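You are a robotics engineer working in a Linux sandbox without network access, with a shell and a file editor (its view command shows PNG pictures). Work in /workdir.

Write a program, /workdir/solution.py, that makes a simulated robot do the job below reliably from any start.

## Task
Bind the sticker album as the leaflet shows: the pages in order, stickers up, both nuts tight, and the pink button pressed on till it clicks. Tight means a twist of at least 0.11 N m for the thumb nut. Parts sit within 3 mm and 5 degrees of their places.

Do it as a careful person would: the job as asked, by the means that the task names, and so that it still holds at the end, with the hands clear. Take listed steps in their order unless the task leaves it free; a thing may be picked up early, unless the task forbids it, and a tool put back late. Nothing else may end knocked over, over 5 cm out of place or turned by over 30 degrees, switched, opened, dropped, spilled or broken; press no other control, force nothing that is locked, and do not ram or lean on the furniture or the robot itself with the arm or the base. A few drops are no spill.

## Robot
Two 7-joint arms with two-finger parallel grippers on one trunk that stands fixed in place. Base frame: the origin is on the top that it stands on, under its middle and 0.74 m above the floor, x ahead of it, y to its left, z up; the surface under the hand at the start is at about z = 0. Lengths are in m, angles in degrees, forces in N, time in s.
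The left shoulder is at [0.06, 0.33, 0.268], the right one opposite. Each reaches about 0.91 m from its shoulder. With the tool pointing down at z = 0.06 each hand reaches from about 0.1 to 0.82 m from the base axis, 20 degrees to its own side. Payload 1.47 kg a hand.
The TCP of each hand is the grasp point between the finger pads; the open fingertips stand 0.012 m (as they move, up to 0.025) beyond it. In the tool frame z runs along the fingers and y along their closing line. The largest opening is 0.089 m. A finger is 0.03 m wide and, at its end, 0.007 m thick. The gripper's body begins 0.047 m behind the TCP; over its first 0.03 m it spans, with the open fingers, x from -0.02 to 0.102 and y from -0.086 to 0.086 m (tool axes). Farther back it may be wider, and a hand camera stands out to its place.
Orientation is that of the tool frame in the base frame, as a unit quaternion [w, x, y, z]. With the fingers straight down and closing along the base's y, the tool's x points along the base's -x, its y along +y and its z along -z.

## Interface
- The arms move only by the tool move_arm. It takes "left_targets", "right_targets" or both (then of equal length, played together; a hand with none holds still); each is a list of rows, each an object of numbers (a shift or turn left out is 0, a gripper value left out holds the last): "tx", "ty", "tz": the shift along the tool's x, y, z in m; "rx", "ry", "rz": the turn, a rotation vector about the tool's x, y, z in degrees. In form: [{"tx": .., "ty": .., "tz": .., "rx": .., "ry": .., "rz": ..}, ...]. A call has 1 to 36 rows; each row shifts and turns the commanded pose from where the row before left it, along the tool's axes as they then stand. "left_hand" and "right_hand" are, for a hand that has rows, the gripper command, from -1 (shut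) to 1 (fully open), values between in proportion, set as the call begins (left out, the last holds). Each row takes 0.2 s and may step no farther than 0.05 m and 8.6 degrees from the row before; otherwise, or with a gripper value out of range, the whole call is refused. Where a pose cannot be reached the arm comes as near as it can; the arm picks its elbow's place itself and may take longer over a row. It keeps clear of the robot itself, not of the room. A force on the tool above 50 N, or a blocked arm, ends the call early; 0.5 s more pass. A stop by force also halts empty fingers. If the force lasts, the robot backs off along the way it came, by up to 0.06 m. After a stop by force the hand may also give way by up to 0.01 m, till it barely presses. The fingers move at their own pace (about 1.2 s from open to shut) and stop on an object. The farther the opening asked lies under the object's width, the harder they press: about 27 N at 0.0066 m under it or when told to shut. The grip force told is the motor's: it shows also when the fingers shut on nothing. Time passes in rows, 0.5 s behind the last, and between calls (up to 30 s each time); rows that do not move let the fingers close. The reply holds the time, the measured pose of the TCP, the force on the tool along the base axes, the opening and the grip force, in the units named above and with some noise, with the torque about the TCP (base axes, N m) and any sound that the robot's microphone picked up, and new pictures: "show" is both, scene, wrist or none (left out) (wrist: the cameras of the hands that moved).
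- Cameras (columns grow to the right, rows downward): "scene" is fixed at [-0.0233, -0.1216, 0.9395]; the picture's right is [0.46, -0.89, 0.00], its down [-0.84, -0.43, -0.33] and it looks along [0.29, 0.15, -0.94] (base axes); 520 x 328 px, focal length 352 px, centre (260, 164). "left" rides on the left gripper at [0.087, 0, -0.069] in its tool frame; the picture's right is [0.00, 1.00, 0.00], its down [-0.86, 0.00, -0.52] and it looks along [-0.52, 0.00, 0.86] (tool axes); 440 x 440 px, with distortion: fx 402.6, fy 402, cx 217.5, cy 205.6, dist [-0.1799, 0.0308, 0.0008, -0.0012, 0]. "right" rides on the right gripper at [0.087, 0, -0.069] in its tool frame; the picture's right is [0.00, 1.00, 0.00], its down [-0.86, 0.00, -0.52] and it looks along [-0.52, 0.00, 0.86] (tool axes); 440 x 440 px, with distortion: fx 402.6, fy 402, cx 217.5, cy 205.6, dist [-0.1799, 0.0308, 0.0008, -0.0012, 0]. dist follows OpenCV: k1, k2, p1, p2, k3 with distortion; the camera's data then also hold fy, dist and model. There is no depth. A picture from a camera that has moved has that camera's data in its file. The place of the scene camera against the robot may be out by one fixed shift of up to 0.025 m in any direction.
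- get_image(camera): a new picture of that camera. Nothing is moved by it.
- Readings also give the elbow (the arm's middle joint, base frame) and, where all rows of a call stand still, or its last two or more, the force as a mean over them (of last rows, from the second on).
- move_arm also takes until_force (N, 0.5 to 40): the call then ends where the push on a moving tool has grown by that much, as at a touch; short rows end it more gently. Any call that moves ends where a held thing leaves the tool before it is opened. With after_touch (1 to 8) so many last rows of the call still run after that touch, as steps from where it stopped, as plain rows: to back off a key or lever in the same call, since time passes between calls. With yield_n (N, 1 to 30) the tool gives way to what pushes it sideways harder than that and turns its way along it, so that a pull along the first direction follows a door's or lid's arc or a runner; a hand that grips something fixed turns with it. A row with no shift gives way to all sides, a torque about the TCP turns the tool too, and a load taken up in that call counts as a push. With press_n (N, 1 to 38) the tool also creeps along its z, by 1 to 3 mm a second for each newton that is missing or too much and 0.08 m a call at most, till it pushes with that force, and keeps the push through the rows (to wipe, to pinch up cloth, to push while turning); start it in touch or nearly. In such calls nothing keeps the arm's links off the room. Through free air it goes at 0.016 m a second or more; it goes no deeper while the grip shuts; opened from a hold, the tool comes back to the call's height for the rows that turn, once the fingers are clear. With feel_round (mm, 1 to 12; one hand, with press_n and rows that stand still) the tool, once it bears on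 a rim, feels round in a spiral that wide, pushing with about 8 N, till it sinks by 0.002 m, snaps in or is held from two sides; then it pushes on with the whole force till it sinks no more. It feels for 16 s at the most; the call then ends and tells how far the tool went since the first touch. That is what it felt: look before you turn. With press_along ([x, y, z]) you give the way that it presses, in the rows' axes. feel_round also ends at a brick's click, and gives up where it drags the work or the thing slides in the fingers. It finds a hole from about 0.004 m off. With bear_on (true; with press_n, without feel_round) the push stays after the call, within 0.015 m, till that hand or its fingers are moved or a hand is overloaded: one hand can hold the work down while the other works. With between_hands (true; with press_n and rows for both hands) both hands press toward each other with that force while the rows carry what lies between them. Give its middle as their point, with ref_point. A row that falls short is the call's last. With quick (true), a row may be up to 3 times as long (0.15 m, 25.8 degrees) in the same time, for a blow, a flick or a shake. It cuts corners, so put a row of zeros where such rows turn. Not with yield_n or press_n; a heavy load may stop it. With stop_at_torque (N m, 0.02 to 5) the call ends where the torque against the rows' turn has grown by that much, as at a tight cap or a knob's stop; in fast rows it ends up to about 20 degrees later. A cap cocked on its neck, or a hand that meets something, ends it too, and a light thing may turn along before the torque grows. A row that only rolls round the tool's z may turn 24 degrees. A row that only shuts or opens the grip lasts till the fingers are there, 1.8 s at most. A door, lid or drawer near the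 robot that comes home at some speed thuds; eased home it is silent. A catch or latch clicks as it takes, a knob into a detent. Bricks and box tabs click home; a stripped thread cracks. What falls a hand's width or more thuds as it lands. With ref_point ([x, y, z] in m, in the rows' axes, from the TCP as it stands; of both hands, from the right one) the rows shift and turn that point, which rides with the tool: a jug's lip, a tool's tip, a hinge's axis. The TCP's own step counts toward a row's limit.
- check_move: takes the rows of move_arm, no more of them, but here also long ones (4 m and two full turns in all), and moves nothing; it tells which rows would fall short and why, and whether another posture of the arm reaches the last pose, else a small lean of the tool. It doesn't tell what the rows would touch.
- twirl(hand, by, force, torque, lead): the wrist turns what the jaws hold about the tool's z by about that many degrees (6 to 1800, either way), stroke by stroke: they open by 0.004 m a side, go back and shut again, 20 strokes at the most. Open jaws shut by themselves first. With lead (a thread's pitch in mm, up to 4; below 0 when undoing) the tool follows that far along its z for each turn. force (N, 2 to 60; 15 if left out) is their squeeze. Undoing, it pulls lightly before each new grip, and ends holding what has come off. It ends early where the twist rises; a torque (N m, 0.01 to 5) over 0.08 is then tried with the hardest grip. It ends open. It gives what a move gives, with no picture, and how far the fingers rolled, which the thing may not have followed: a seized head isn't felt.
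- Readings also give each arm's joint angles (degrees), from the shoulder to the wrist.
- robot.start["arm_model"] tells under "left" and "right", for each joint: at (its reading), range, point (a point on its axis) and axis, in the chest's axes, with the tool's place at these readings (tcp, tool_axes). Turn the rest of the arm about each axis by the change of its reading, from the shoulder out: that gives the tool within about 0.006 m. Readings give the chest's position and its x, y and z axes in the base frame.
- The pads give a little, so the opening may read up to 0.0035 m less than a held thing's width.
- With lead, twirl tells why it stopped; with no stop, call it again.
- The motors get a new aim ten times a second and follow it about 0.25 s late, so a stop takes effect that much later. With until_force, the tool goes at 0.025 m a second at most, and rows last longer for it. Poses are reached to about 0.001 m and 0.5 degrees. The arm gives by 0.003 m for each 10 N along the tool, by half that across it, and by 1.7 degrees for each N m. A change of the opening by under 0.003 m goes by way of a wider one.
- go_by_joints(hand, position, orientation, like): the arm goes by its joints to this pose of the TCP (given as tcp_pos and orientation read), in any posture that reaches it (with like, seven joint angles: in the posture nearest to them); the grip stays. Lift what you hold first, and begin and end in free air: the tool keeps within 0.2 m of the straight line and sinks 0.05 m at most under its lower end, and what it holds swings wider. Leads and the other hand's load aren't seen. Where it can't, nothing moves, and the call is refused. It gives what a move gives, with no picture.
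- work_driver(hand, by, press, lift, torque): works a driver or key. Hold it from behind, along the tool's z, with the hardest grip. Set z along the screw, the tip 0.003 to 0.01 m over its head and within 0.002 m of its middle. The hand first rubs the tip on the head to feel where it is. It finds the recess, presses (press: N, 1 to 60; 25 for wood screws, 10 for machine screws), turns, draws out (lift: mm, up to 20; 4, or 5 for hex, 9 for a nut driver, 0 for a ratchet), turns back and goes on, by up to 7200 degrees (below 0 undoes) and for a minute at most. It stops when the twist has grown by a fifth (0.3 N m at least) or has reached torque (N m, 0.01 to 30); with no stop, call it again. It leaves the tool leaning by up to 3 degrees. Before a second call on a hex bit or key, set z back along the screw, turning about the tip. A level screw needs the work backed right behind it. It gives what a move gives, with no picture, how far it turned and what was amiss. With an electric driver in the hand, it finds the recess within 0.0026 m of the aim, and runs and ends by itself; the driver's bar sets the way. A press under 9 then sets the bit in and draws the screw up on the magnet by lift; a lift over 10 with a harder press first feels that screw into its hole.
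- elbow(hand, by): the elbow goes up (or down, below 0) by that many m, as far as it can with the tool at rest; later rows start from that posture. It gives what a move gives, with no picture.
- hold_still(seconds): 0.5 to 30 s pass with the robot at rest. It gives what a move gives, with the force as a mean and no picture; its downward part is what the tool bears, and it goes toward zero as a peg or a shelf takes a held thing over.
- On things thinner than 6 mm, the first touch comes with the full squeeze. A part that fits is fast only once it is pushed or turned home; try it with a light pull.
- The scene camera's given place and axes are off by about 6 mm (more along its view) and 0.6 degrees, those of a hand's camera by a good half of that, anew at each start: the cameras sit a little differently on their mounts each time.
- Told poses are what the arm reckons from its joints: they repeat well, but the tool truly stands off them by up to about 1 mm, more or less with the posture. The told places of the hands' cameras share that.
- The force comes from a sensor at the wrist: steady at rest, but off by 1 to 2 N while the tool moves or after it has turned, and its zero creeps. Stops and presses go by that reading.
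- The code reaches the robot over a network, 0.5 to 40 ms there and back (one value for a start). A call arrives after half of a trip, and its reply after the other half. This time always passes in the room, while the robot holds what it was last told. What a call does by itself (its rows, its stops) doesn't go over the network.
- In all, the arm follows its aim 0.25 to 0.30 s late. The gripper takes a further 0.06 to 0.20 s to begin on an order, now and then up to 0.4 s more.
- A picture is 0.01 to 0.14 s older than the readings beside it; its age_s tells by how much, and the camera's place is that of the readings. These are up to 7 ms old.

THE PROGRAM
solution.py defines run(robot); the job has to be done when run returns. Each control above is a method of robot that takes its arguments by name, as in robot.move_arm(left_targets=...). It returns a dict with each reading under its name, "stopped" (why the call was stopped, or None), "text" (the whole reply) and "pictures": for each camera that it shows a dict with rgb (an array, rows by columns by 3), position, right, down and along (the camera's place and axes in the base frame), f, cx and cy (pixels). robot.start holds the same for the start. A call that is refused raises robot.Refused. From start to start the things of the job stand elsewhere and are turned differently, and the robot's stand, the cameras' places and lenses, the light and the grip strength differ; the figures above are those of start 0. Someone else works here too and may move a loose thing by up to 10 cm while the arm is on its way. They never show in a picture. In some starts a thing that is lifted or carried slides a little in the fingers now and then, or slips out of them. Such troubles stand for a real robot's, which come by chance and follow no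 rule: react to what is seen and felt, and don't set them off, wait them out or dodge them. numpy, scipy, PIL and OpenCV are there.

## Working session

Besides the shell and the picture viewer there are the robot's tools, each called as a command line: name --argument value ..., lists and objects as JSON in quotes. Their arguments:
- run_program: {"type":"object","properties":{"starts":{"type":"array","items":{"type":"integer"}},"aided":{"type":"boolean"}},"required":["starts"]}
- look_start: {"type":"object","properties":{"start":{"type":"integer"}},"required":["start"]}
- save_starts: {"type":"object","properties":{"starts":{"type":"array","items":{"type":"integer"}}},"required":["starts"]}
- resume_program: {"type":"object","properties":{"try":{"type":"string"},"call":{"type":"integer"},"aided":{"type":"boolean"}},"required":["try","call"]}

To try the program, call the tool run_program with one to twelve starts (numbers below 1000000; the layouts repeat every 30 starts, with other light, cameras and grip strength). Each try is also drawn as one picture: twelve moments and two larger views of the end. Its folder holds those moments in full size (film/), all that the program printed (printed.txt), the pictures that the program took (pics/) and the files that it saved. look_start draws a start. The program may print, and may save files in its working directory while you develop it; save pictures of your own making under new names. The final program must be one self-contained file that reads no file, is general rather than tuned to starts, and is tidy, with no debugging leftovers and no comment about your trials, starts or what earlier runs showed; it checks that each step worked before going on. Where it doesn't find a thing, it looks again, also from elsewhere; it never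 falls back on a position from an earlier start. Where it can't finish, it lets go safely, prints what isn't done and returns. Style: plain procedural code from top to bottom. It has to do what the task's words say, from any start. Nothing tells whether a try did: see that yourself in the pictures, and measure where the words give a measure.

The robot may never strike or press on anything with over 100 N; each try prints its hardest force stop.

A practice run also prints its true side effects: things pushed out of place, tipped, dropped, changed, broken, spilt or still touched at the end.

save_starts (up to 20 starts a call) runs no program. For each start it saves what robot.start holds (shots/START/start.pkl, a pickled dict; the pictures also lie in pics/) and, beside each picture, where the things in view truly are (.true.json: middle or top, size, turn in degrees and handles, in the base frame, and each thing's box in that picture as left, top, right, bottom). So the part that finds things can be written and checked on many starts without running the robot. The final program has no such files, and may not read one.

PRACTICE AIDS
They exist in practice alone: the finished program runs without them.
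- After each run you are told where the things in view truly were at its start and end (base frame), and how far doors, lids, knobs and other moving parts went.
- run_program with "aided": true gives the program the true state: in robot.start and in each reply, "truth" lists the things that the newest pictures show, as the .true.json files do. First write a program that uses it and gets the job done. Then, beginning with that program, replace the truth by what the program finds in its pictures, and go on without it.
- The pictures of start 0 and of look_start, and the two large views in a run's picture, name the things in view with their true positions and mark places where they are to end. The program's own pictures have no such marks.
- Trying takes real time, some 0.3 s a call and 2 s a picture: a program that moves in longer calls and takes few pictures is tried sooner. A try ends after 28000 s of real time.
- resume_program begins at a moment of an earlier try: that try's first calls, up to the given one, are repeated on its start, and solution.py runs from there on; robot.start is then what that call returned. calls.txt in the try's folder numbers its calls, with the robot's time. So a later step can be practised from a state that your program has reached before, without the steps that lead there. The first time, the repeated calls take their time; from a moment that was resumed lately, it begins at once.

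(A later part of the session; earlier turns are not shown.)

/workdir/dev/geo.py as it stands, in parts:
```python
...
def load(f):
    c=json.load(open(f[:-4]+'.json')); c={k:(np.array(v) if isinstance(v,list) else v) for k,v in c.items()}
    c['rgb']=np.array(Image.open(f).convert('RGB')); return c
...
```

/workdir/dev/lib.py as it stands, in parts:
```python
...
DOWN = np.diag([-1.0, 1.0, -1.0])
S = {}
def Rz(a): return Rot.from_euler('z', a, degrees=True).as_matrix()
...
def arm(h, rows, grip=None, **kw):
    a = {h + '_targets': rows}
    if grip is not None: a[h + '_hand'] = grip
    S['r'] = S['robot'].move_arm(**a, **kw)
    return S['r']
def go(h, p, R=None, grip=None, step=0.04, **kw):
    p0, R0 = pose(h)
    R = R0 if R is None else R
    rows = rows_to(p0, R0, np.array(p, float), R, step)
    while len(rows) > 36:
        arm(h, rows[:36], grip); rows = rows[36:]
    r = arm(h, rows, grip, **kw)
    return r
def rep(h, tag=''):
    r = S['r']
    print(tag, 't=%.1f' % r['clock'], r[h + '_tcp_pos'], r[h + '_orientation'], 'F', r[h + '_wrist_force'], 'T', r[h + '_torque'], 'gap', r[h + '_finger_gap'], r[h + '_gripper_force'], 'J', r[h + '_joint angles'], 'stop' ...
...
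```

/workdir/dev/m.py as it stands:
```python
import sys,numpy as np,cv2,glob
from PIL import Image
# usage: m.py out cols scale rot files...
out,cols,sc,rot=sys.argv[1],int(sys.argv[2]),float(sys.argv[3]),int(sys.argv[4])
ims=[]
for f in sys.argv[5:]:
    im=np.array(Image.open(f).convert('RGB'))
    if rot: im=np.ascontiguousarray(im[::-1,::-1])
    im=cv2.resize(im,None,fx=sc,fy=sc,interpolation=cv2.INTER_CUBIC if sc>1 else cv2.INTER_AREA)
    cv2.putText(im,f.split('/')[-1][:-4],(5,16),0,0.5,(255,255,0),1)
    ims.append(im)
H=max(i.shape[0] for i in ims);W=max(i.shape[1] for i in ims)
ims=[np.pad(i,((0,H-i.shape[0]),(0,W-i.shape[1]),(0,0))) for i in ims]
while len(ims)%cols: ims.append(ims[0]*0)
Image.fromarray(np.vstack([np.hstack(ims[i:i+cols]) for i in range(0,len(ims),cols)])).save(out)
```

View /workdir/out/a.png

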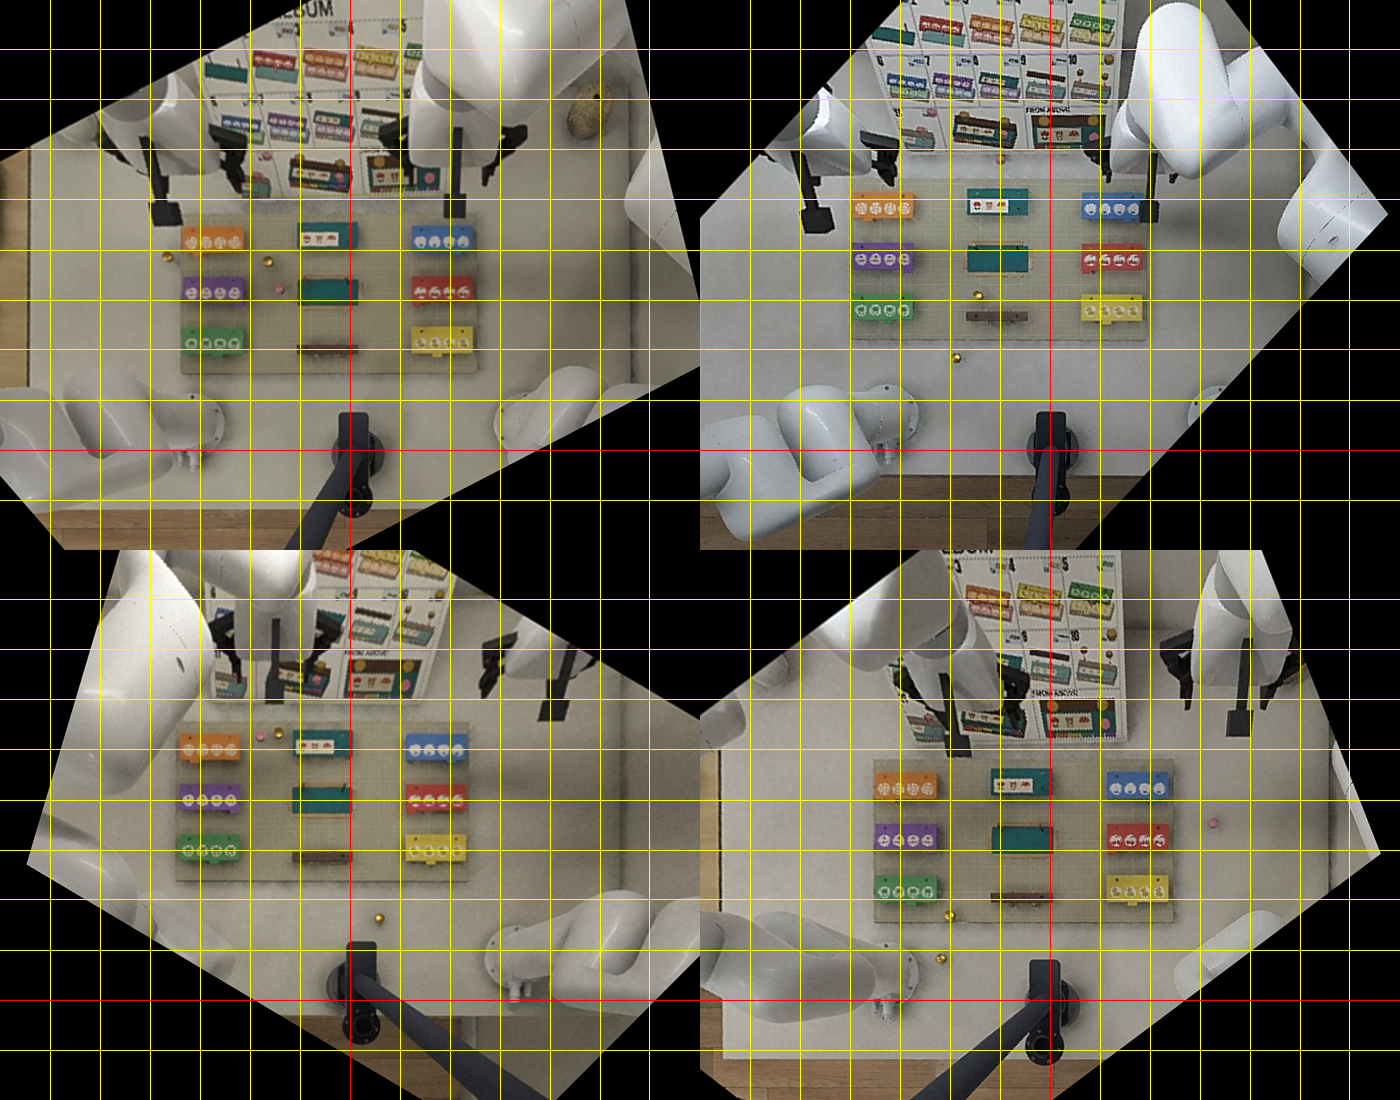

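```bash
cd /workdir; cat >> dev/lib.py <<'E'
def fk(h, q):
    m = S['robot'].start['arm_model'][h] if 'model' not in S else S['model'][h]
    R = np.eye(3); t = np.zeros(3); pts = []; axes = []
    for a, p, ax, qi in zip(m['at'], m['point'], m['axis'], q):
        p = np.array(p); ax = np.array(ax) / np.linalg.norm(ax)
        pts.append(R @ p + t); axes.append(R @ ax)
        Ri = Rot.from_rotvec(ax * np.radians(qi - a)).as_matrix()
        t = t + R @ (p - Ri @ p); R = R @ Ri
    o = np.array([0, 0, 0.268])
    return R @ np.array(m['tcp']) + t + o, R @ np.array(m['tool_axes']).T, np.array(pts) + o, np.array(axes)
def ik(h, p, R, j1=0.0):
    side = 1 if h == 'left' else -1
    az = np.degrees(np.arctan2(0.33 - side * p[1], p[0] - 0.06))
    yaw = side * np.degrees(np.arctan2(-R[1, 0], -R[0, 0]))
    yaw = (yaw + 45) % 360 - 45
    q = np.array([j1, -10, az - j1, 125, 0, 60, -180 + az + yaw])
    for i in range(60):
        pc, Rc, pts, ax = fk(h, q)
        e = np.r_[p - pc, 0.3 * Rot.from_matrix(R @ Rc.T).as_rotvec()]
        J = np.vstack([np.cross(ax, pc - pts).T, 0.3 * ax.T])[:, 1:]
        d = np.linalg.solve(J.T @ J + 1e-4 * np.eye(6), J.T @ e)
        q[1:] += np.degrees(d * min(1, 0.3 / max(1e-9, np.abs(d).max())))
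        if np.abs(e).max() < 1e-4: break
    return q, np.abs(e).max(), pts[3]
def gj(h, p, R, j1=0.0):
    q, e, el = ik(h, np.array(p, float), R, j1)
    x, y, z, w = Rot.from_matrix(R).as_quat()
    S['r'] = S['robot'].go_by_joints(hand=h, position=[float(v) for v in p], orientation=[float(w), float(x), float(y), float(z)], like=[float(v) for v in np.clip(q, -175, 175)])
    return q
E
cat > dev/k.py <<'E'
import pickle
exec(open('dev/lib.py').read())
S['model']=pickle.load(open('shots/0/start.pkl','rb'))['arm_model']
np.set_printoptions(precision=3,suppress=True,linewidth=150)
for s in (1,2,22):
    d=pickle.load(open(f'shots/{s}/start.pkl','rb'))
    p,R,pts,ax=fk('right',d['right_joint angles']); print(p,d['right_tcp_pos'],pts[3],d['right_elbow'],R.round(2).tolist())
for p in ([0.35,-0.33,0.25],[0.22,-0.114,0.04],[0.22,-0.114,0.12],[0.22,-0.264,0.04],[0.272,-0.314,0.04],[0.42,-0.114,0.04],[0.37,0.15,0.06],[0.09,0.223,0.03],[0.14,-0.14,0.03],[0.12,0,0.03]):
  for j1 in (-30,0,20):
    q,e,el=ik('right',np.array(p),Rz(-90)@DOWN,j1); print(p,q.round(0),round(e,4),el)
E
python3 dev/k.py
```

```text
[ 0.4   -0.234  0.316] [0.3995, -0.2333, 0.3165] [ 0.059 -0.487  0.521] [0.059, -0.487, 0.521] [[-1.0, -0.0, 0.0], [-0.0, 1.0, -0.0], [-0.0, -0.0, -1.0]]
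[ 0.38  -0.483  0.353] [0.3802, -0.4834, 0.3528] [ 0.036 -0.236  0.549] [0.0371, -0.2359, 0.5489] [[-1.0, -0.0, 0.0], [-0.0, 1.0, -0.0], [-0.0, -0.0, -1.0]]
[ 0.418 -0.332  0.258] [0.4178, -0.3324, 0.2575] [ 0.017 -0.188  0.526] [0.0168, -0.1871, 0.526] [[-1.0, -0.0, 0.0], [-0.0, 1.0, 0.0], [-0.0, 0.0, -1.0]]
[0.35, -0.33, 0.25] [ -30.  -41.   24.  145.   16.   74. -106.] 0.0 [-0.065 -0.233  0.52 ]
[0.35, -0.33, 0.25] [  0. -37.  -0. 146.   0.  71. -90.] 0.0 [-0.075 -0.33   0.533]
[0.35, -0.33, 0.25] [ 20. -39. -16. 146. -11.  72. -80.] 0.0 [-0.071 -0.393  0.528]
[0.22, -0.114, 0.04] [ -30. -166.   84.  165.  133.  162.  -70.] 0.004 [ 0.022 -0.248 -0.016]
[0.22, -0.114, 0.04] [  0. -26.  65. 167.  45.  34. -68.] 0.0 [-0.048 -0.283  0.542]
[0.22, -0.114, 0.04] [ 20. -17.  40. 169.  25.  27. -54.] 0.0 [ 0.002 -0.315  0.56 ]
[0.22, -0.114, 0.12] [ -30. -107.   66.  157.   74.  115.  -97.] 0.0 [-0.165 -0.145  0.205]
[0.22, -0.114, 0.12] [  0. -52.  56. 162.  47.  63. -73.] 0.0 [-0.152 -0.287  0.473]
[0.22, -0.114, 0.12] [ 20. -38.  36. 164.  28.  52. -58.] 0.0 [-0.089 -0.351  0.525]
[0.22, -0.264, 0.04] [ -30. -120.   90.  179.   90.  121. -119.] 0.0063 [-0.133 -0.158  0.121]
[0.22, -0.264, 0.04] [  0. -52.  48. 185.  51.  49. -95.] 0.0 [-0.15  -0.291  0.476]
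[0.22, -0.264, 0.04] [ 20. -46.   7. 188.   8.  38. -71.] 0.0 [-0.107 -0.384  0.509]
[0.272, -0.314, 0.04] [ -30.  -37.   52.  177.   49.   39. -116.] 0.0 [-0.05  -0.219  0.521]
[0.272, -0.314, 0.04] [  0. -29.   7. 180.   7.  29. -90.] 0.0 [-0.037 -0.324  0.549]
[0.272, -0.314, 0.04] [ 20. -30. -25. 179. -25.  31. -70.] 0.0 [-0.033 -0.388  0.545]
[0.42, -0.114, 0.04] [-30.  22.  59. 138. -34.  35. -34.] 0.0001 [ 0.2   -0.359  0.529]
[0.42, -0.114, 0.04] [  0.  13.  30. 139. -12.  30. -50.] 0.0 [ 0.169 -0.304  0.544]
[0.42, -0.114, 0.04] [ 20.  11.  11. 139.  -4.  30. -56.] 0.0 [ 0.157 -0.284  0.546]
[0.37, 0.15, 0.06] [-30.  80.  94. 113. -89.  79.  25.] 0.1612 [ 0.313 -0.416  0.399]
[0.37, 0.15, 0.06] [  0.  83.  90.  98. -83.  88.   8.] 0.0013 [ 0.351 -0.277  0.305]
[0.37, 0.15, 0.06] [ 20.  41.  44. 102. -35.  52. -11.] 0.0 [ 0.254 -0.221  0.466]
[0.09, 0.223, 0.03] [ -30. -100.   82.  104.   98.   99.  -48.] 0.0289 [-0.166 -0.139  0.301]
[0.09, 0.223, 0.03] [  0.  94.  93. 117. -96.  87.  52.] 0.1392 [ 0.347 -0.278  0.33 ]
[0.09, 0.223, 0.03] [ 20.  90.  91. 106. -91.  89.  43.] 0.0331 [ 0.309 -0.185  0.344]
[0.14, -0.14, 0.03] [ -30.  175.  104.  172. -111.  174.   24.] 0.0304 [ 0.097 -0.292 -0.025]
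[0.14, -0.14, 0.03] [   0. -132.   91.  171.   98.  133.  -79.] 0.012 [-0.207 -0.278  0.148]
[0.14, -0.14, 0.03] [ 20. -50.  72. 176.  69.  51. -65.] 0.0 [-0.157 -0.356  0.47 ]
[0.12, 0, 0.03] [-30.  -0. 110. 157.   1.  23. -11.] 0.0001 [ 0.068 -0.278  0.561]
[0.12, 0, 0.03] [  0.   1.  79. 157.  -1.  23.  -9.] 0.0001 [ 0.072 -0.278  0.561]
[0.12, 0, 0.03] [ 20.   0.  60. 157.  -0.  23. -10.] 0.0 [ 0.071 -0.278  0.561]
```

```bash
cd /workdir; cat > dev/e2.py <<'E'
def run(robot):
    S['robot'] = robot; S['r'] = robot.start
    print(gj('right', [0.45, -0.36, 0.38], Rz(-60) @ DOWN, 0)); rep('right'); print(S['r']['right_elbow'])
    B = np.array([0.322, 0.061])
    print(gj('left', [0.322, 0.061, 0.2], Rz(90) @ DOWN, 25)); rep('left')
    for yaw, z in ((90, 0.2), (90, 0.10), (45, 0.10), (0, 0.10), (135, 0.1), (180, 0.1), (225, 0.1), (270, 0.1), (180, 0.15)):
        R = Rz(yaw) @ DOWN
        off = R @ np.array([0.087 - 0.6 * (z + 0.069 - 0.02), 0, 0])
        go('left', [B[0] - off[0], B[1] - off[1], z], R, show='wrist'); rep('left', 'yaw%d' % yaw)
    R = Rz(90) @ DOWN
    go('left', [0.265, 0.061 - 0.09, 0.10], R)
    for g in (1, 0.6, 0.4, 0.2, 0, -0.3, -0.5, -0.7, -1):
        go('left', [0.265, 0.061 - 0.09, 0.042], R)
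        arm('left', [{}], grip=g, show='wrist'); rep('left', 'g%.1f' % g)
        arm('left', [dict(tz=0.002)] * 14, until_force=3); rep('left', ' touch')
        S['r'] = robot.hold_still(seconds=0.5); rep('left', ' still')
    print(S['r']['text'])
    go('left', [0.265, 0.061 - 0.09, 0.1], R, grip=1)
    print(gj('left', [0.45, 0.40, 0.38], Rz(60) @ DOWN, 0)); rep('left')
    R = Rz(-90) @ DOWN
    print(gj('right', [0.322, -0.164, 0.12], R, 10)); rep('right'); print(S['r']['right_elbow'])
    for p in ([0.322, 0.061, 0.1], [0.322, -0.164, 0.1], [0.422, -0.164, 0.1], [0.322, 0.061, 0.1], [0.26, -0.164, 0.1]):
        go('right', p, R, show='wrist'); rep('right'); print(S['r']['right_elbow'])
E
cat dev/lib.py dev/e2.py > solution.py
```

```text
(no output)
```

run_program --starts '[0]'

```text
start 0: the program ran to its end; ended at 85 s after 56 calls; force stops 0; side effects: none; picture: runs/005_start0/film.png
truly, at the start (base frame, m): sticker page middle [0.322, -0.164, 0.018], turned -90.0 degrees; sticker page middle [0.421, 0.286, 0.018], turned -90.0 degrees; sticker page middle [0.222, -0.164, 0.018], turned -90.0 degrees; sticker page middle [0.221, 0.286, 0.018], turned -90.0 degrees; sticker page middle [0.422, -0.164, 0.018], turned -90.0 degrees; sticker page middle [0.321, 0.286, 0.018], turned -90.0 degrees; album cover middle [0.432, 0.061, 0.021], turned -90.0 degrees; spine bar middle [0.207, 0.061, 0.02], turned -90.0 degrees; thumb nut middle [0.382, 0.178, 0.016], turned -52.0 degrees; thumb nut middle [0.396, 0.381, 0.007], turned 34.0 degrees; press button middle [0.328, 0.156, 0.015], turned 109.0 degrees; album back middle [0.322, 0.061, 0.027], turned -90.0 degrees; cream project board middle [0.322, 0.061, 0.009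], turned -90.0 degrees; sticker album leaflet middle [0.608, 0.032, 0.133], turned -88.0 degrees
truly, at the end (base frame, m): sticker page middle [0.322, -0.164, 0.018], turned -90.0 degrees; sticker page middle [0.421, 0.286, 0.018], turned -90.0 degrees; sticker page middle [0.222, -0.164, 0.018], turned -90.0 degrees; sticker page middle [0.221, 0.286, 0.018], turned -90.0 degrees; sticker page middle [0.422, -0.164, 0.018], turned -90.0 degrees; sticker page middle [0.321, 0.286, 0.018], turned -90.0 degrees; album cover middle [0.432, 0.061, 0.021], turned -90.0 degrees; spine bar middle [0.207, 0.061, 0.02], turned -90.0 degrees; thumb nut middle [0.382, 0.178, 0.016], turned -52.0 degrees; thumb nut middle [0.396, 0.381, 0.007], turned 34.0 degrees; press button middle [0.328, 0.156, 0.015], turned 109.0 degrees; album back middle [0.322, 0.061, 0.027], turned -90.0 degrees; cream project board middle [0.322, 0.061, 0.009], turned -90.0 degrees; sticker album leaflet middle [0.608, 0.032, 0.133], turned -88.0 degrees; succulent middle [0.662, 0.561, 0.053], turned 90.0 degrees
, -0.706, 0.001] F [-0.1, -0.3, 0.6] T [0.03, -0.05, 0.0] gap 0.0 20.8 J [31.3, 12.6, 27.7, 140.6, -12.1, 28.6, -20.8] stop None
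clock: 69.8
left_tcp_pos: [0.266, -0.0292, 0.0333]
left_orientation: [0.001, 0.708, -0.706, 0.001]
left_wrist_force: [-0.1, -0.3, 0.6]
left_mean force: [-0.14, -0.07, 0.52]
left_torque: [0.03, -0.05, 0.0]
left_finger_gap: 0.0
left_gripper_force: 20.8
left_joint angles: [31.3, 12.6, 27.7, 140.6, -12.1, 28.6, -20.8]
left_elbow: [0.141, 0.252, 0.544]
right_tcp_pos: [0.4497, -0.3598, 0.3802]
right_orientation: [0.0, 0.499, 0.866, 0.002]
right_wrist_force: [0.3, 0.4, 0.1]
right_mean force: [0.38, 0.47, 0.04]
right_torque: [-0.04, 0.0, 0.03]
right_finger_gap: 0.0888
right_gripper_force: 0.0
right_joint angles: [0.8, -16.2, -4.3, 108.6, -1.1, 87.5, -123.4]
right_elbow: [0.0291, -0.334, 0.564]
chest position: [-0.0001, -0.0001, 0.2679]
chest axes: [[1.0, 0.0, 0.0], [0.0, 1.0, 0.0], [0.0, 0.0, 1.0]]
[   0.          -15.22531671   -8.47532764  107.57452957   -2.22050786
   87.50098189 -128.08888274]
 t=74.1 [0.45, 0.3998, 0.38] [0.001, -0.499, 0.866, -0.002] F [0.0, -0.2, 0.0] T [0.05, 0.0, 0.0] gap 0.0888 0.0 J [1.1, -15.5, -9.4, 107.7, -2.3, 87.4, -128.0] stop None
[ 10.         -23.34332309  23.42477835 157.45213331  12.9033451
  44.87991203 -67.52485141]
 t=76.0 [0.322, -0.1641, 0.12] [0.001, 0.707, 0.708, 0.001] F [0.4, 1.2, 0.4] T [-0.14, -0.02, 0.07] gap 0.0888 0.0 J [10.3, -23.4, 23.1, 157.5, 12.8, 44.7, -67.5] stop None
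[-0.014, -0.3232, 0.5559]
 t=77.7 [0.3225, 0.0615, 0.0999] [0.001, 0.707, 0.707, -0.002] F [0.3, 0.6, 0.4] T [-0.05, -0.03, 0.05] gap 0.0888 0.1 J [18.8, 13.8, 38.1, 126.2, -12.3, 43.8, -24.8] stop None
[0.153, -0.2641, 0.5432]
 t=79.7 [0.3206, -0.1653, 0.0996] [-0.003, 0.707, 0.707, 0.002] F [0.5, 1.1, 0.4] T [-0.14, 0.02, 0.06] gap 0.0888 0.2 J [9.5, -20.4, 24.3, 159.3, 13.5, 40.1, -68.0] stop None
[0.0, -0.3178, 0.559]
 t=81.0 [0.4225, -0.164, 0.0995] [0.001, 0.707, 0.708, -0.001] F [0.4, 0.6, 0.4] T [-0.07, -0.03, 0.05] gap 0.0888 0.1 J [2.2, -1.4, 22.4, 142.0, 0.7, 39.4, -66.0] stop None
[0.1009, -0.3079, 0.5619]
 t=83.0 [0.3227, 0.0621, 0.0997] [0.002, 0.707, 0.707, -0.001] F [0.3, 0.7, 0.4] T [-0.07, -0.04, 0.05] gap 0.0888 0.1 J [22.1, 13.3, 34.8, 126.1, -11.3, 43.6, -25.6] stop None
[0.1501, -0.261, 0.543]
 t=84.8 [0.259, -0.1643, 0.0991] [-0.002, 0.706, 0.708, 0.001] F [0.7, 0.9, 0.1] T [-0.12, 0.04, 0.05] gap 0.0888 0.1 J [19.5, -33.0, 23.6, 168.0, 18.7, 44.2, -64.1] stop None
[-0.0601, -0.3501, 0.5401]
```

```bash
cd /workdir; head -45 runs/005_start0/printed.txt | cut -c1-190; P=runs/005_start0/pics; ls $P/*png | wc -l;  python3 dev/m.py out/a.png 4 1 0 $(ls $P/*left.png | sed -n 2,17p)
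```

```text
[   0.          -16.05404595   -3.63253125  108.4886357    -1.0005299
   87.5319205  -123.44740375]
 t=1.9 [0.4501, -0.3599, 0.3804] [0.0, 0.499, 0.866, 0.002] F [0.1, 1.3, 0.5] T [-0.16, -0.03, 0.02] gap 0.0888 0.0 J [0.7, -16.1, -4.3, 108.5, -1.0, 87.5, -123.4] stop None
[0.029, -0.3341, 0.5639]
[ 25.         -17.25380461  19.56339334 138.40540872   6.72285315
  58.09016563 -49.82379646]
 t=4.4 [0.3216, 0.0608, 0.1998] [-0.001, 0.708, -0.706, -0.001] F [-0.1, -0.5, 0.5] T [0.02, -0.04, 0.0] gap 0.0888 0.1 J [25.7, -17.1, 19.0, 138.4, 6.4, 58.2, -49.2] stop None
yaw90 t=5.4 [0.3218, -0.0018, 0.1999] [0.001, -0.705, 0.709, 0.001] F [0.0, -0.4, 0.3] T [0.0, -0.01, -0.01] gap 0.0888 0.0 J [27.2, -7.6, 23.8, 129.4, 3.5, 57.8, -41.3] stop None
yaw90 t=6.5 [0.3224, 0.0587, 0.1004] [0.001, 0.709, -0.705, 0.001] F [-0.1, -0.2, 0.2] T [0.0, -0.04, -0.01] gap 0.0888 0.0 J [25.0, -5.7, 21.0, 146.3, 3.5, 38.9, -46.5] stop None
yaw45 t=8.3 [0.3199, 0.059, 0.0992] [-0.002, -0.381, 0.925, -0.001] F [-0.2, 0.1, 0.4] T [-0.05, -0.04, -0.01] gap 0.0888 0.0 J [28.0, -5.6, 18.3, 146.6, 3.2, 38.8, -91.5] stop None
yaw0 t=10.1 [0.3199, 0.0611, 0.1] [0.001, 0.001, 1.0, -0.001] F [-0.2, 0.1, 0.0] T [-0.02, -0.05, -0.01] gap 0.0888 0.1 J [30.9, -6.1, 15.3, 147.0, 2.5, 38.7, -136.0] stop None
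yaw135 t=14.0 [0.3235, 0.0593, 0.1] [-0.001, 0.925, -0.38, -0.002] F [-0.1, -0.5, 0.3] T [0.0, -0.04, -0.01] gap 0.0888 0.0 J [22.4, -5.5, 23.6, 146.0, 3.4, 39.2, -1.5] stop None
yaw180 t=15.8 [0.3242, 0.061, 0.0999] [0.003, 1.0, 0.0, 0.001] F [-0.1, -0.2, 0.3] T [-0.06, -0.04, -0.01] gap 0.0888 0.1 J [19.6, -6.0, 26.1, 146.5, 4.4, 38.7, 42.2] stop None
yaw225 t=17.6 [0.3239, 0.0635, 0.0997] [-0.001, 0.924, 0.383, 0.0] F [0.3, -0.2, 0.3] T [-0.03, 0.01, 0.0] gap 0.0888 0.1 J [16.4, -6.3, 29.2, 146.6, 4.8, 39.0, 86.6] stop None
yaw270 t=19.3 [0.3222, 0.0628, 0.1004] [0.0, 0.707, 0.707, 0.0] F [0.1, 0.0, 0.4] T [-0.06, -0.01, 0.0] gap 0.0888 0.2 J [13.2, -6.8, 32.6, 146.8, 5.8, 39.1, 131.1] stop None
yaw180 t=22.3 [0.3539, 0.0604, 0.1492] [-0.001, 1.0, -0.002, 0.001] F [0.1, -0.3, 0.1] T [-0.02, -0.01, -0.01] gap 0.0888 0.1 J [18.9, -7.9, 23.4, 138.8, 3.9, 48.5, 39.3] stop None
g1.0 t=27.0 [0.2652, -0.0289, 0.0426] [-0.001, 0.708, -0.706, 0.0] F [0.1, -0.2, 0.2] T [-0.03, -0.01, 0.0] gap 0.0888 0.0 J [31.6, 10.8, 27.8, 140.6, -10.3, 30.3, -21.9] stop None
 touch t=30.0 [0.2652, -0.0282, 0.0213] [-0.001, 0.708, -0.706, -0.001] F [0.1, 0.1, 0.9] T [0.0, 0.02, -0.01] gap 0.0888 0.0 J [32.8, 14.6, 25.9, 140.6, -14.2, 27.0, -19.2] stop stopped in 
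 still t=31.0 [0.2652, -0.0282, 0.0213] [-0.001, 0.708, -0.706, -0.001] F [0.2, 0.1, 0.8] T [-0.01, 0.04, -0.01] gap 0.0888 0.0 J [32.8, 14.6, 25.9, 140.6, -14.2, 27.0, -19.1] stop None
g0.6 t=32.9 [0.2651, -0.0289, 0.0417] [0.001, -0.705, 0.709, 0.0] F [0.0, 0.0, -0.2] T [-0.01, 0.0, -0.01] gap 0.0708 0.0 J [31.3, 11.1, 28.0, 140.5, -10.5, 30.2, -22.3] stop None
 touch t=35.3 [0.2653, -0.0289, 0.0275] [0.001, -0.705, 0.709, 0.0] F [-0.1, 0.2, 0.2] T [-0.05, -0.01, 0.0] gap 0.0708 0.1 J [32.2, 13.6, 26.7, 140.5, -13.2, 28.0, -20.4] stop stopped in ro
 still t=36.4 [0.2653, -0.029, 0.0276] [0.001, -0.705, 0.709, 0.0] F [0.0, 0.2, 0.3] T [-0.03, 0.0, 0.0] gap 0.0708 0.0 J [32.2, 13.6, 26.7, 140.5, -13.2, 28.0, -20.3] stop None
g0.4 t=38.3 [0.2648, -0.0291, 0.0413] [0.003, 0.708, -0.706, 0.001] F [0.0, 0.3, 0.2] T [-0.05, 0.0, 0.0] gap 0.062 0.0 J [31.0, 11.0, 28.3, 140.8, -9.8, 29.7, -22.4] stop None
 touch t=40.5 [0.2651, -0.0293, 0.0296] [0.003, 0.708, -0.706, 0.001] F [-0.7, 0.2, 1.3] T [-0.02, -0.06, 0.0] gap 0.062 0.1 J [31.7, 13.2, 27.2, 140.7, -12.2, 28.0, -20.7] stop stopped in r
 still t=41.6 [0.2652, -0.0293, 0.0297] [0.003, 0.708, -0.706, 0.001] F [-0.6, -0.1, 1.1] T [-0.04, -0.02, -0.01] gap 0.062 0.0 J [31.7, 13.2, 27.2, 140.7, -12.2, 27.9, -20.8] stop None
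g0.2 t=43.3 [0.2642, -0.0291, 0.0414] [0.001, -0.706, 0.708, -0.001] F [0.0, -0.2, -0.5] T [0.02, 0.0, 0.0] gap 0.0528 0.0 J [31.3, 11.0, 28.2, 140.7, -10.8, 29.9, -21.8] stop None
 touch t=45.3 [0.2653, -0.0292, 0.0316] [0.001, -0.706, 0.708, -0.001] F [0.1, 0.0, 1.0] T [-0.01, 0.03, 0.01] gap 0.0528 0.1 J [31.8, 12.9, 27.2, 140.6, -12.7, 28.4, -20.6] stop stopped in 
 still t=46.4 [0.2653, -0.0291, 0.0316] [0.001, -0.706, 0.708, -0.001] F [0.3, -0.7, 0.9] T [0.03, 0.05, 0.02] gap 0.0528 0.0 J [31.8, 12.9, 27.2, 140.6, -12.7, 28.4, -20.5] stop None
g0.0 t=48.1 [0.2642, -0.0284, 0.0416] [0.001, 0.709, -0.705, 0.0] F [0.0, 0.2, 0.2] T [-0.02, 0.0, 0.0] gap 0.044 0.0 J [31.0, 10.9, 28.3, 140.8, -10.2, 30.0, -22.0] stop None
 touch t=50.0 [0.2648, -0.0289, 0.0327] [0.001, 0.709, -0.705, -0.001] F [-0.1, 0.1, 0.5] T [-0.03, 0.0, 0.01] gap 0.044 0.0 J [31.6, 12.6, 27.5, 140.7, -12.0, 28.6, -20.7] stop stopped in r
 still t=51.0 [0.2648, -0.0289, 0.0327] [0.001, 0.708, -0.706, 0.0] F [0.0, -0.4, 0.7] T [0.01, -0.01, 0.0] gap 0.044 0.0 J [31.5, 12.6, 27.5, 140.7, -12.0, 28.6, -20.7] stop None
g-0.3 t=52.9 [0.2644, -0.0285, 0.0419] [-0.001, -0.705, 0.709, 0.0] F [0.0, 0.1, 0.3] T [-0.02, 0.0, 0.01] gap 0.0308 0.1 J [30.9, 10.9, 28.5, 140.7, -10.2, 30.0, -22.5] stop None
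 touch t=54.6 [0.2651, -0.0286, 0.0338] [-0.001, -0.706, 0.708, 0.001] F [-0.6, 0.2, 0.9] T [0.03, -0.05, 0.01] gap 0.0308 0.1 J [31.3, 12.4, 27.7, 140.7, -11.8, 28.8, -21.4] stop stopped in
 still t=55.7 [0.2651, -0.0286, 0.0338] [-0.001, -0.705, 0.709, 0.0] F [-0.3, 0.1, 0.7] T [0.03, -0.03, 0.0] gap 0.0308 0.0 J [31.3, 12.4, 27.7, 140.7, -11.8, 28.8, -21.4] stop None
g-0.5 t=57.6 [0.2641, -0.029, 0.0415] [0.001, 0.708, -0.706, 0.0] F [-0.3, -0.6, 0.0] T [0.08, -0.05, -0.01] gap 0.022 0.1 J [31.0, 11.0, 28.4, 140.7, -10.3, 30.0, -21.9] stop None
 touch t=59.3 [0.2648, -0.0294, 0.0343] [0.001, 0.709, -0.705, -0.001] F [0.0, 0.4, 0.5] T [0.01, 0.04, 0.02] gap 0.022 0.1 J [31.4, 12.4, 27.7, 140.6, -11.8, 28.9, -20.8] stop stopped in ro
 still t=60.4 [0.2648, -0.0295, 0.0343] [0.0, 0.708, -0.706, 0.0] F [0.0, 0.6, 0.5] T [-0.04, 0.02, 0.01] gap 0.022 0.0 J [31.4, 12.4, 27.7, 140.6, -11.8, 28.9, -20.8] stop None
g-0.7 t=62.3 [0.2651, -0.0285, 0.0422] [0.0, 0.708, -0.706, -0.004] F [0.1, 0.3, -0.2] T [-0.03, 0.02, 0.01] gap 0.0127 0.1 J [30.9, 11.2, 28.4, 140.2, -10.3, 30.8, -22.0] stop None
 touch t=64.0 [0.2655, -0.0285, 0.0344] [0.0, 0.708, -0.706, -0.004] F [-0.5, 0.4, 1.2] T [-0.03, -0.04, -0.01] gap 0.0127 0.1 J [31.3, 12.5, 27.8, 140.3, -11.7, 29.5, -21.0] stop stopped in
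 still t=65.0 [0.2644, -0.0288, 0.0345] [-0.001, 0.708, -0.706, -0.003] F [0.5, 0.3, 0.5] T [-0.06, 0.07, -0.01] gap 0.0127 0.1 J [31.4, 12.5, 27.8, 140.3, -11.8, 29.5, -20.9] stop None
g-1.0 t=66.9 [0.2659, -0.0288, 0.0415] [0.001, 0.708, -0.706, 0.001] F [0.1, 0.2, 0.2] T [-0.03, 0.01, -0.01] gap 0.0 22.1 J [30.8, 11.1, 28.4, 140.6, -10.4, 29.9, -22.0] stop None
 touch t=68.8 [0.2658, -0.029, 0.0333] [0.001, 0.708, -0.706, 0.001] F [-0.4, 0.5, 0.6] T [0.03, 0.0, 0.01] gap 0.0 20.9 J [31.3, 12.6, 27.7, 140.6, -12.1, 28.7, -20.9] stop stopped in row 6
 still t=69.8 [0.266, -0.0292, 0.0333] [0.001, 0.708, -0.706, 0.001] F [-0.1, -0.3, 0.6] T [0.03, -0.05, 0.0] gap 0.0 20.8 J [31.3, 12.6, 27.7, 140.6, -12.1, 28.6, -20.8] stop None
clock: 69.8
left_tcp_pos: [0.266, -0.0292, 0.0333]
26
```

View /workdir/out/a.png

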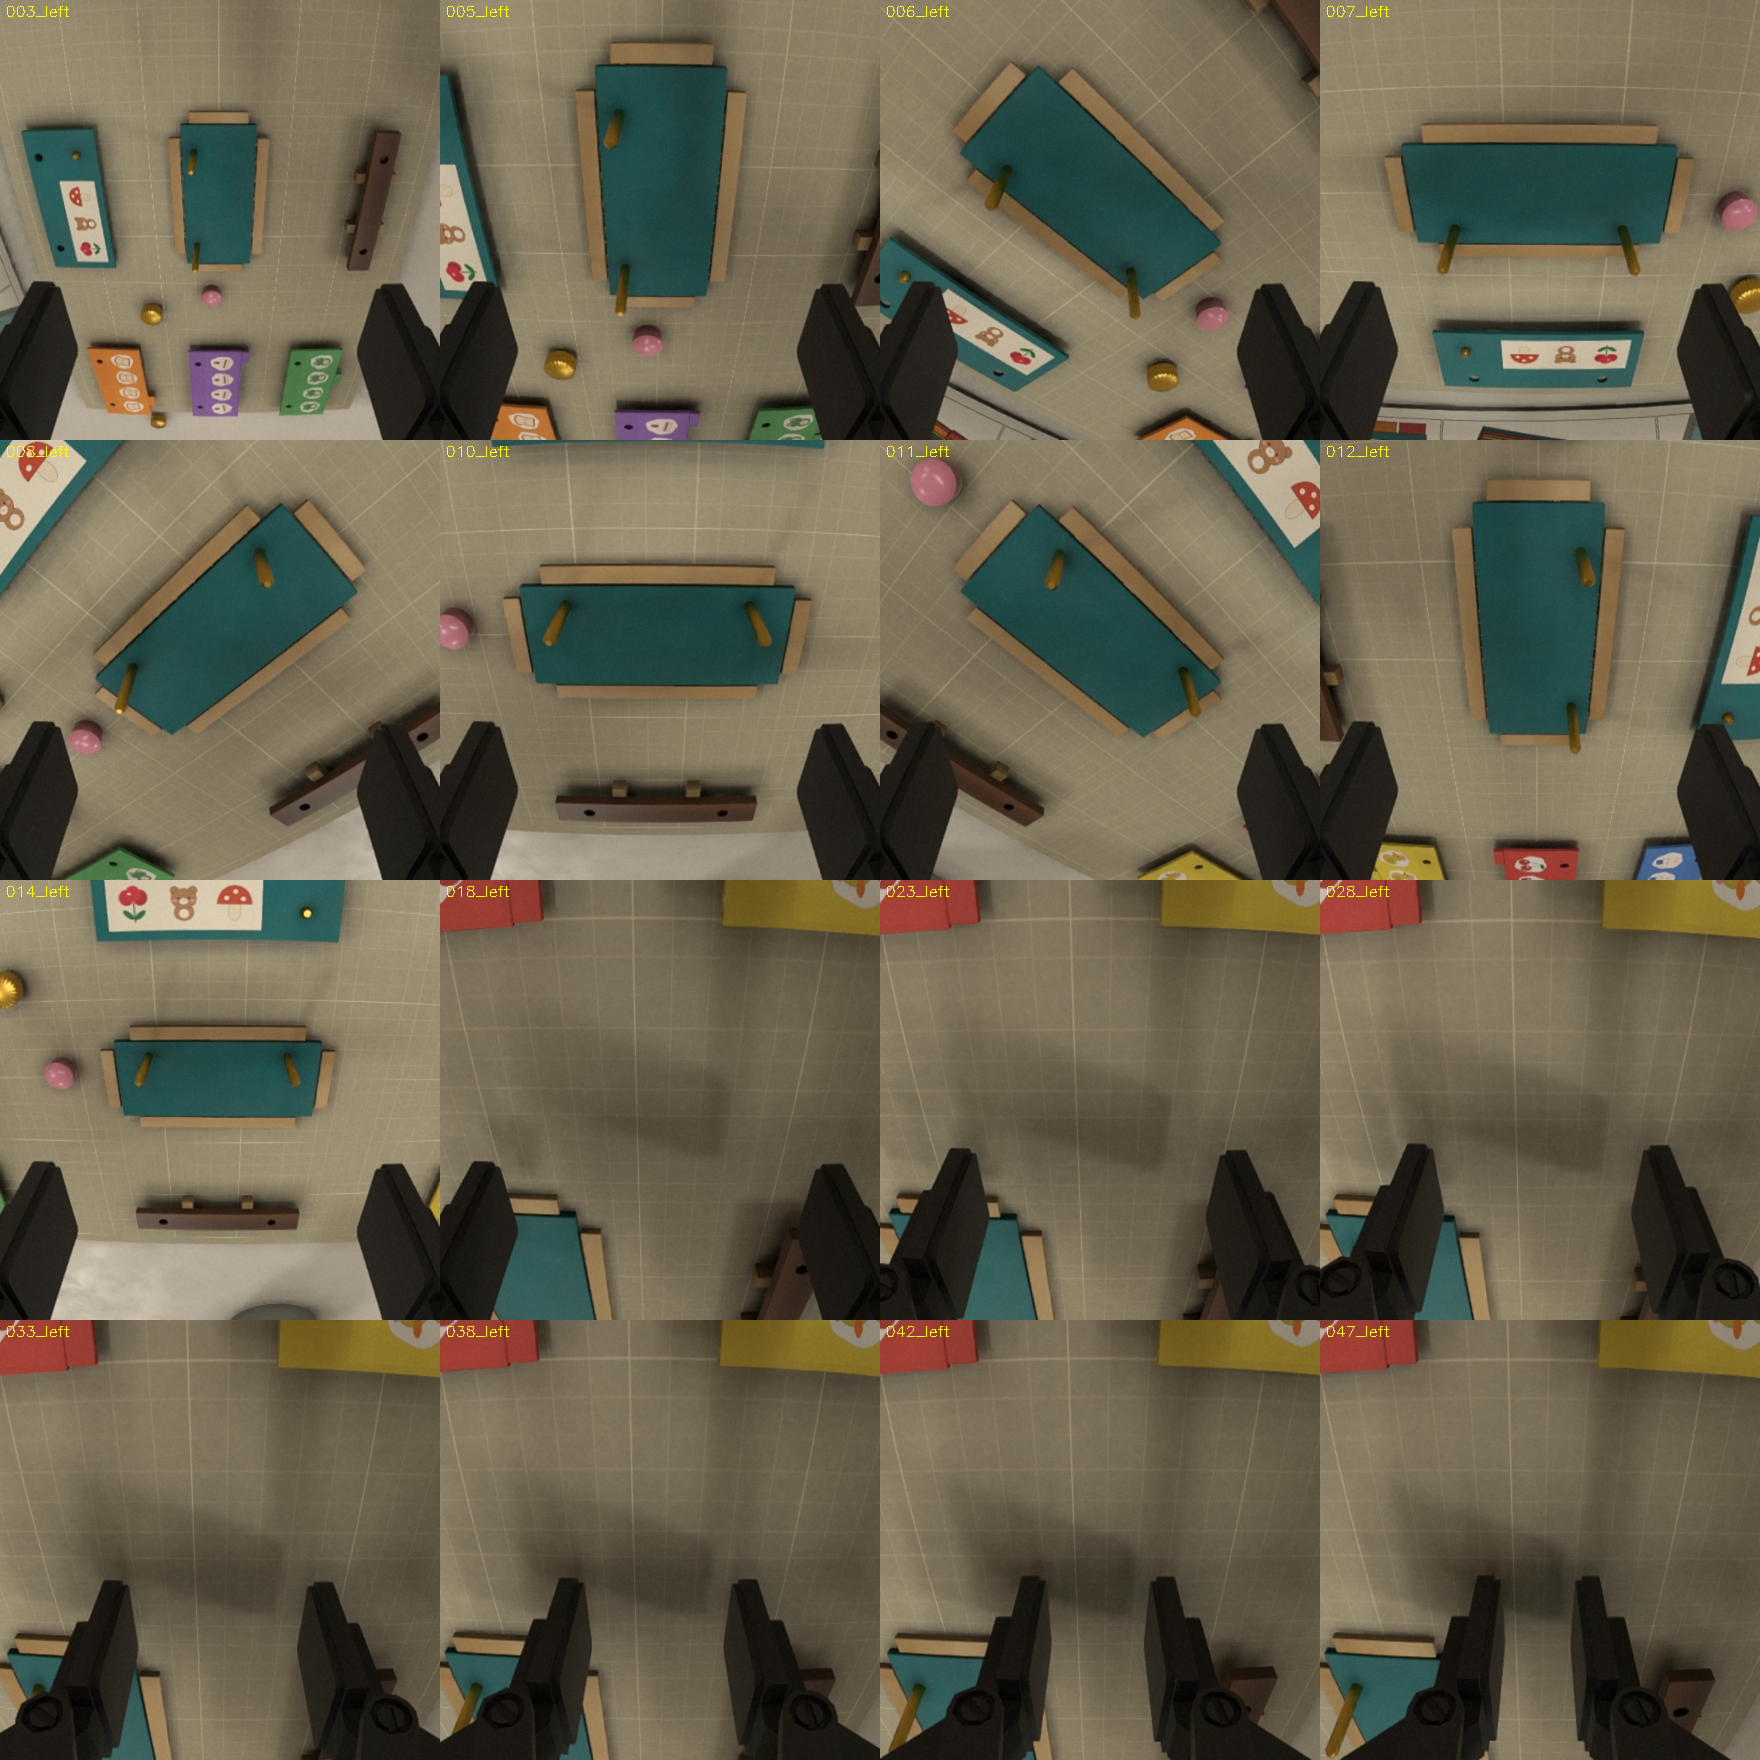

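```bash
cd /workdir; cat > dev/z.py <<'E'
import sys,numpy as np,cv2
from PIL import Image
# z.py out scale cols file:x0,y0,x1,y1 ...
out,sc,cols=sys.argv[1],float(sys.argv[2]),int(sys.argv[3])
ims=[]
for a in sys.argv[4:]:
    f,b=a.split(':'); x0,y0,x1,y1=map(int,b.split(','))
    im=np.array(Image.open(f).convert('RGB'))[y0:y1,x0:x1]
    im=(255*(im/255.)**0.75).astype(np.uint8)
    ims.append(cv2.resize(im,None,fx=sc,fy=sc,interpolation=cv2.INTER_CUBIC))
H=max(i.shape[0] for i in ims);W=max(i.shape[1] for i in ims)
ims=[np.pad(i,((0,H-i.shape[0]+4),(0,W-i.shape[1]+4),(0,0))) for i in ims]
while len(ims)%cols: ims.append(ims[0]*0)
Image.fromarray(np.vstack([np.hstack(ims[i:i+cols]) for i in range(0,len(ims),cols)])).save(out)
E
python3 dev/z.py out/a.png 4.5 3 runs/005_start0/pics/010_left.png:50,110,160,220 runs/004_start0/pics/010_left.png:280,140,390,300 runs/004_start0/pics/014_left.png:50,160,160,280 runs/004_start0/pics/011_left.png:60,140,170,290 runs/004_start0/pics/012_left.png:260,170,380,260 runs/004_start0/pics/015_left.png:110,50,250,240
```

```text
(no output)
```

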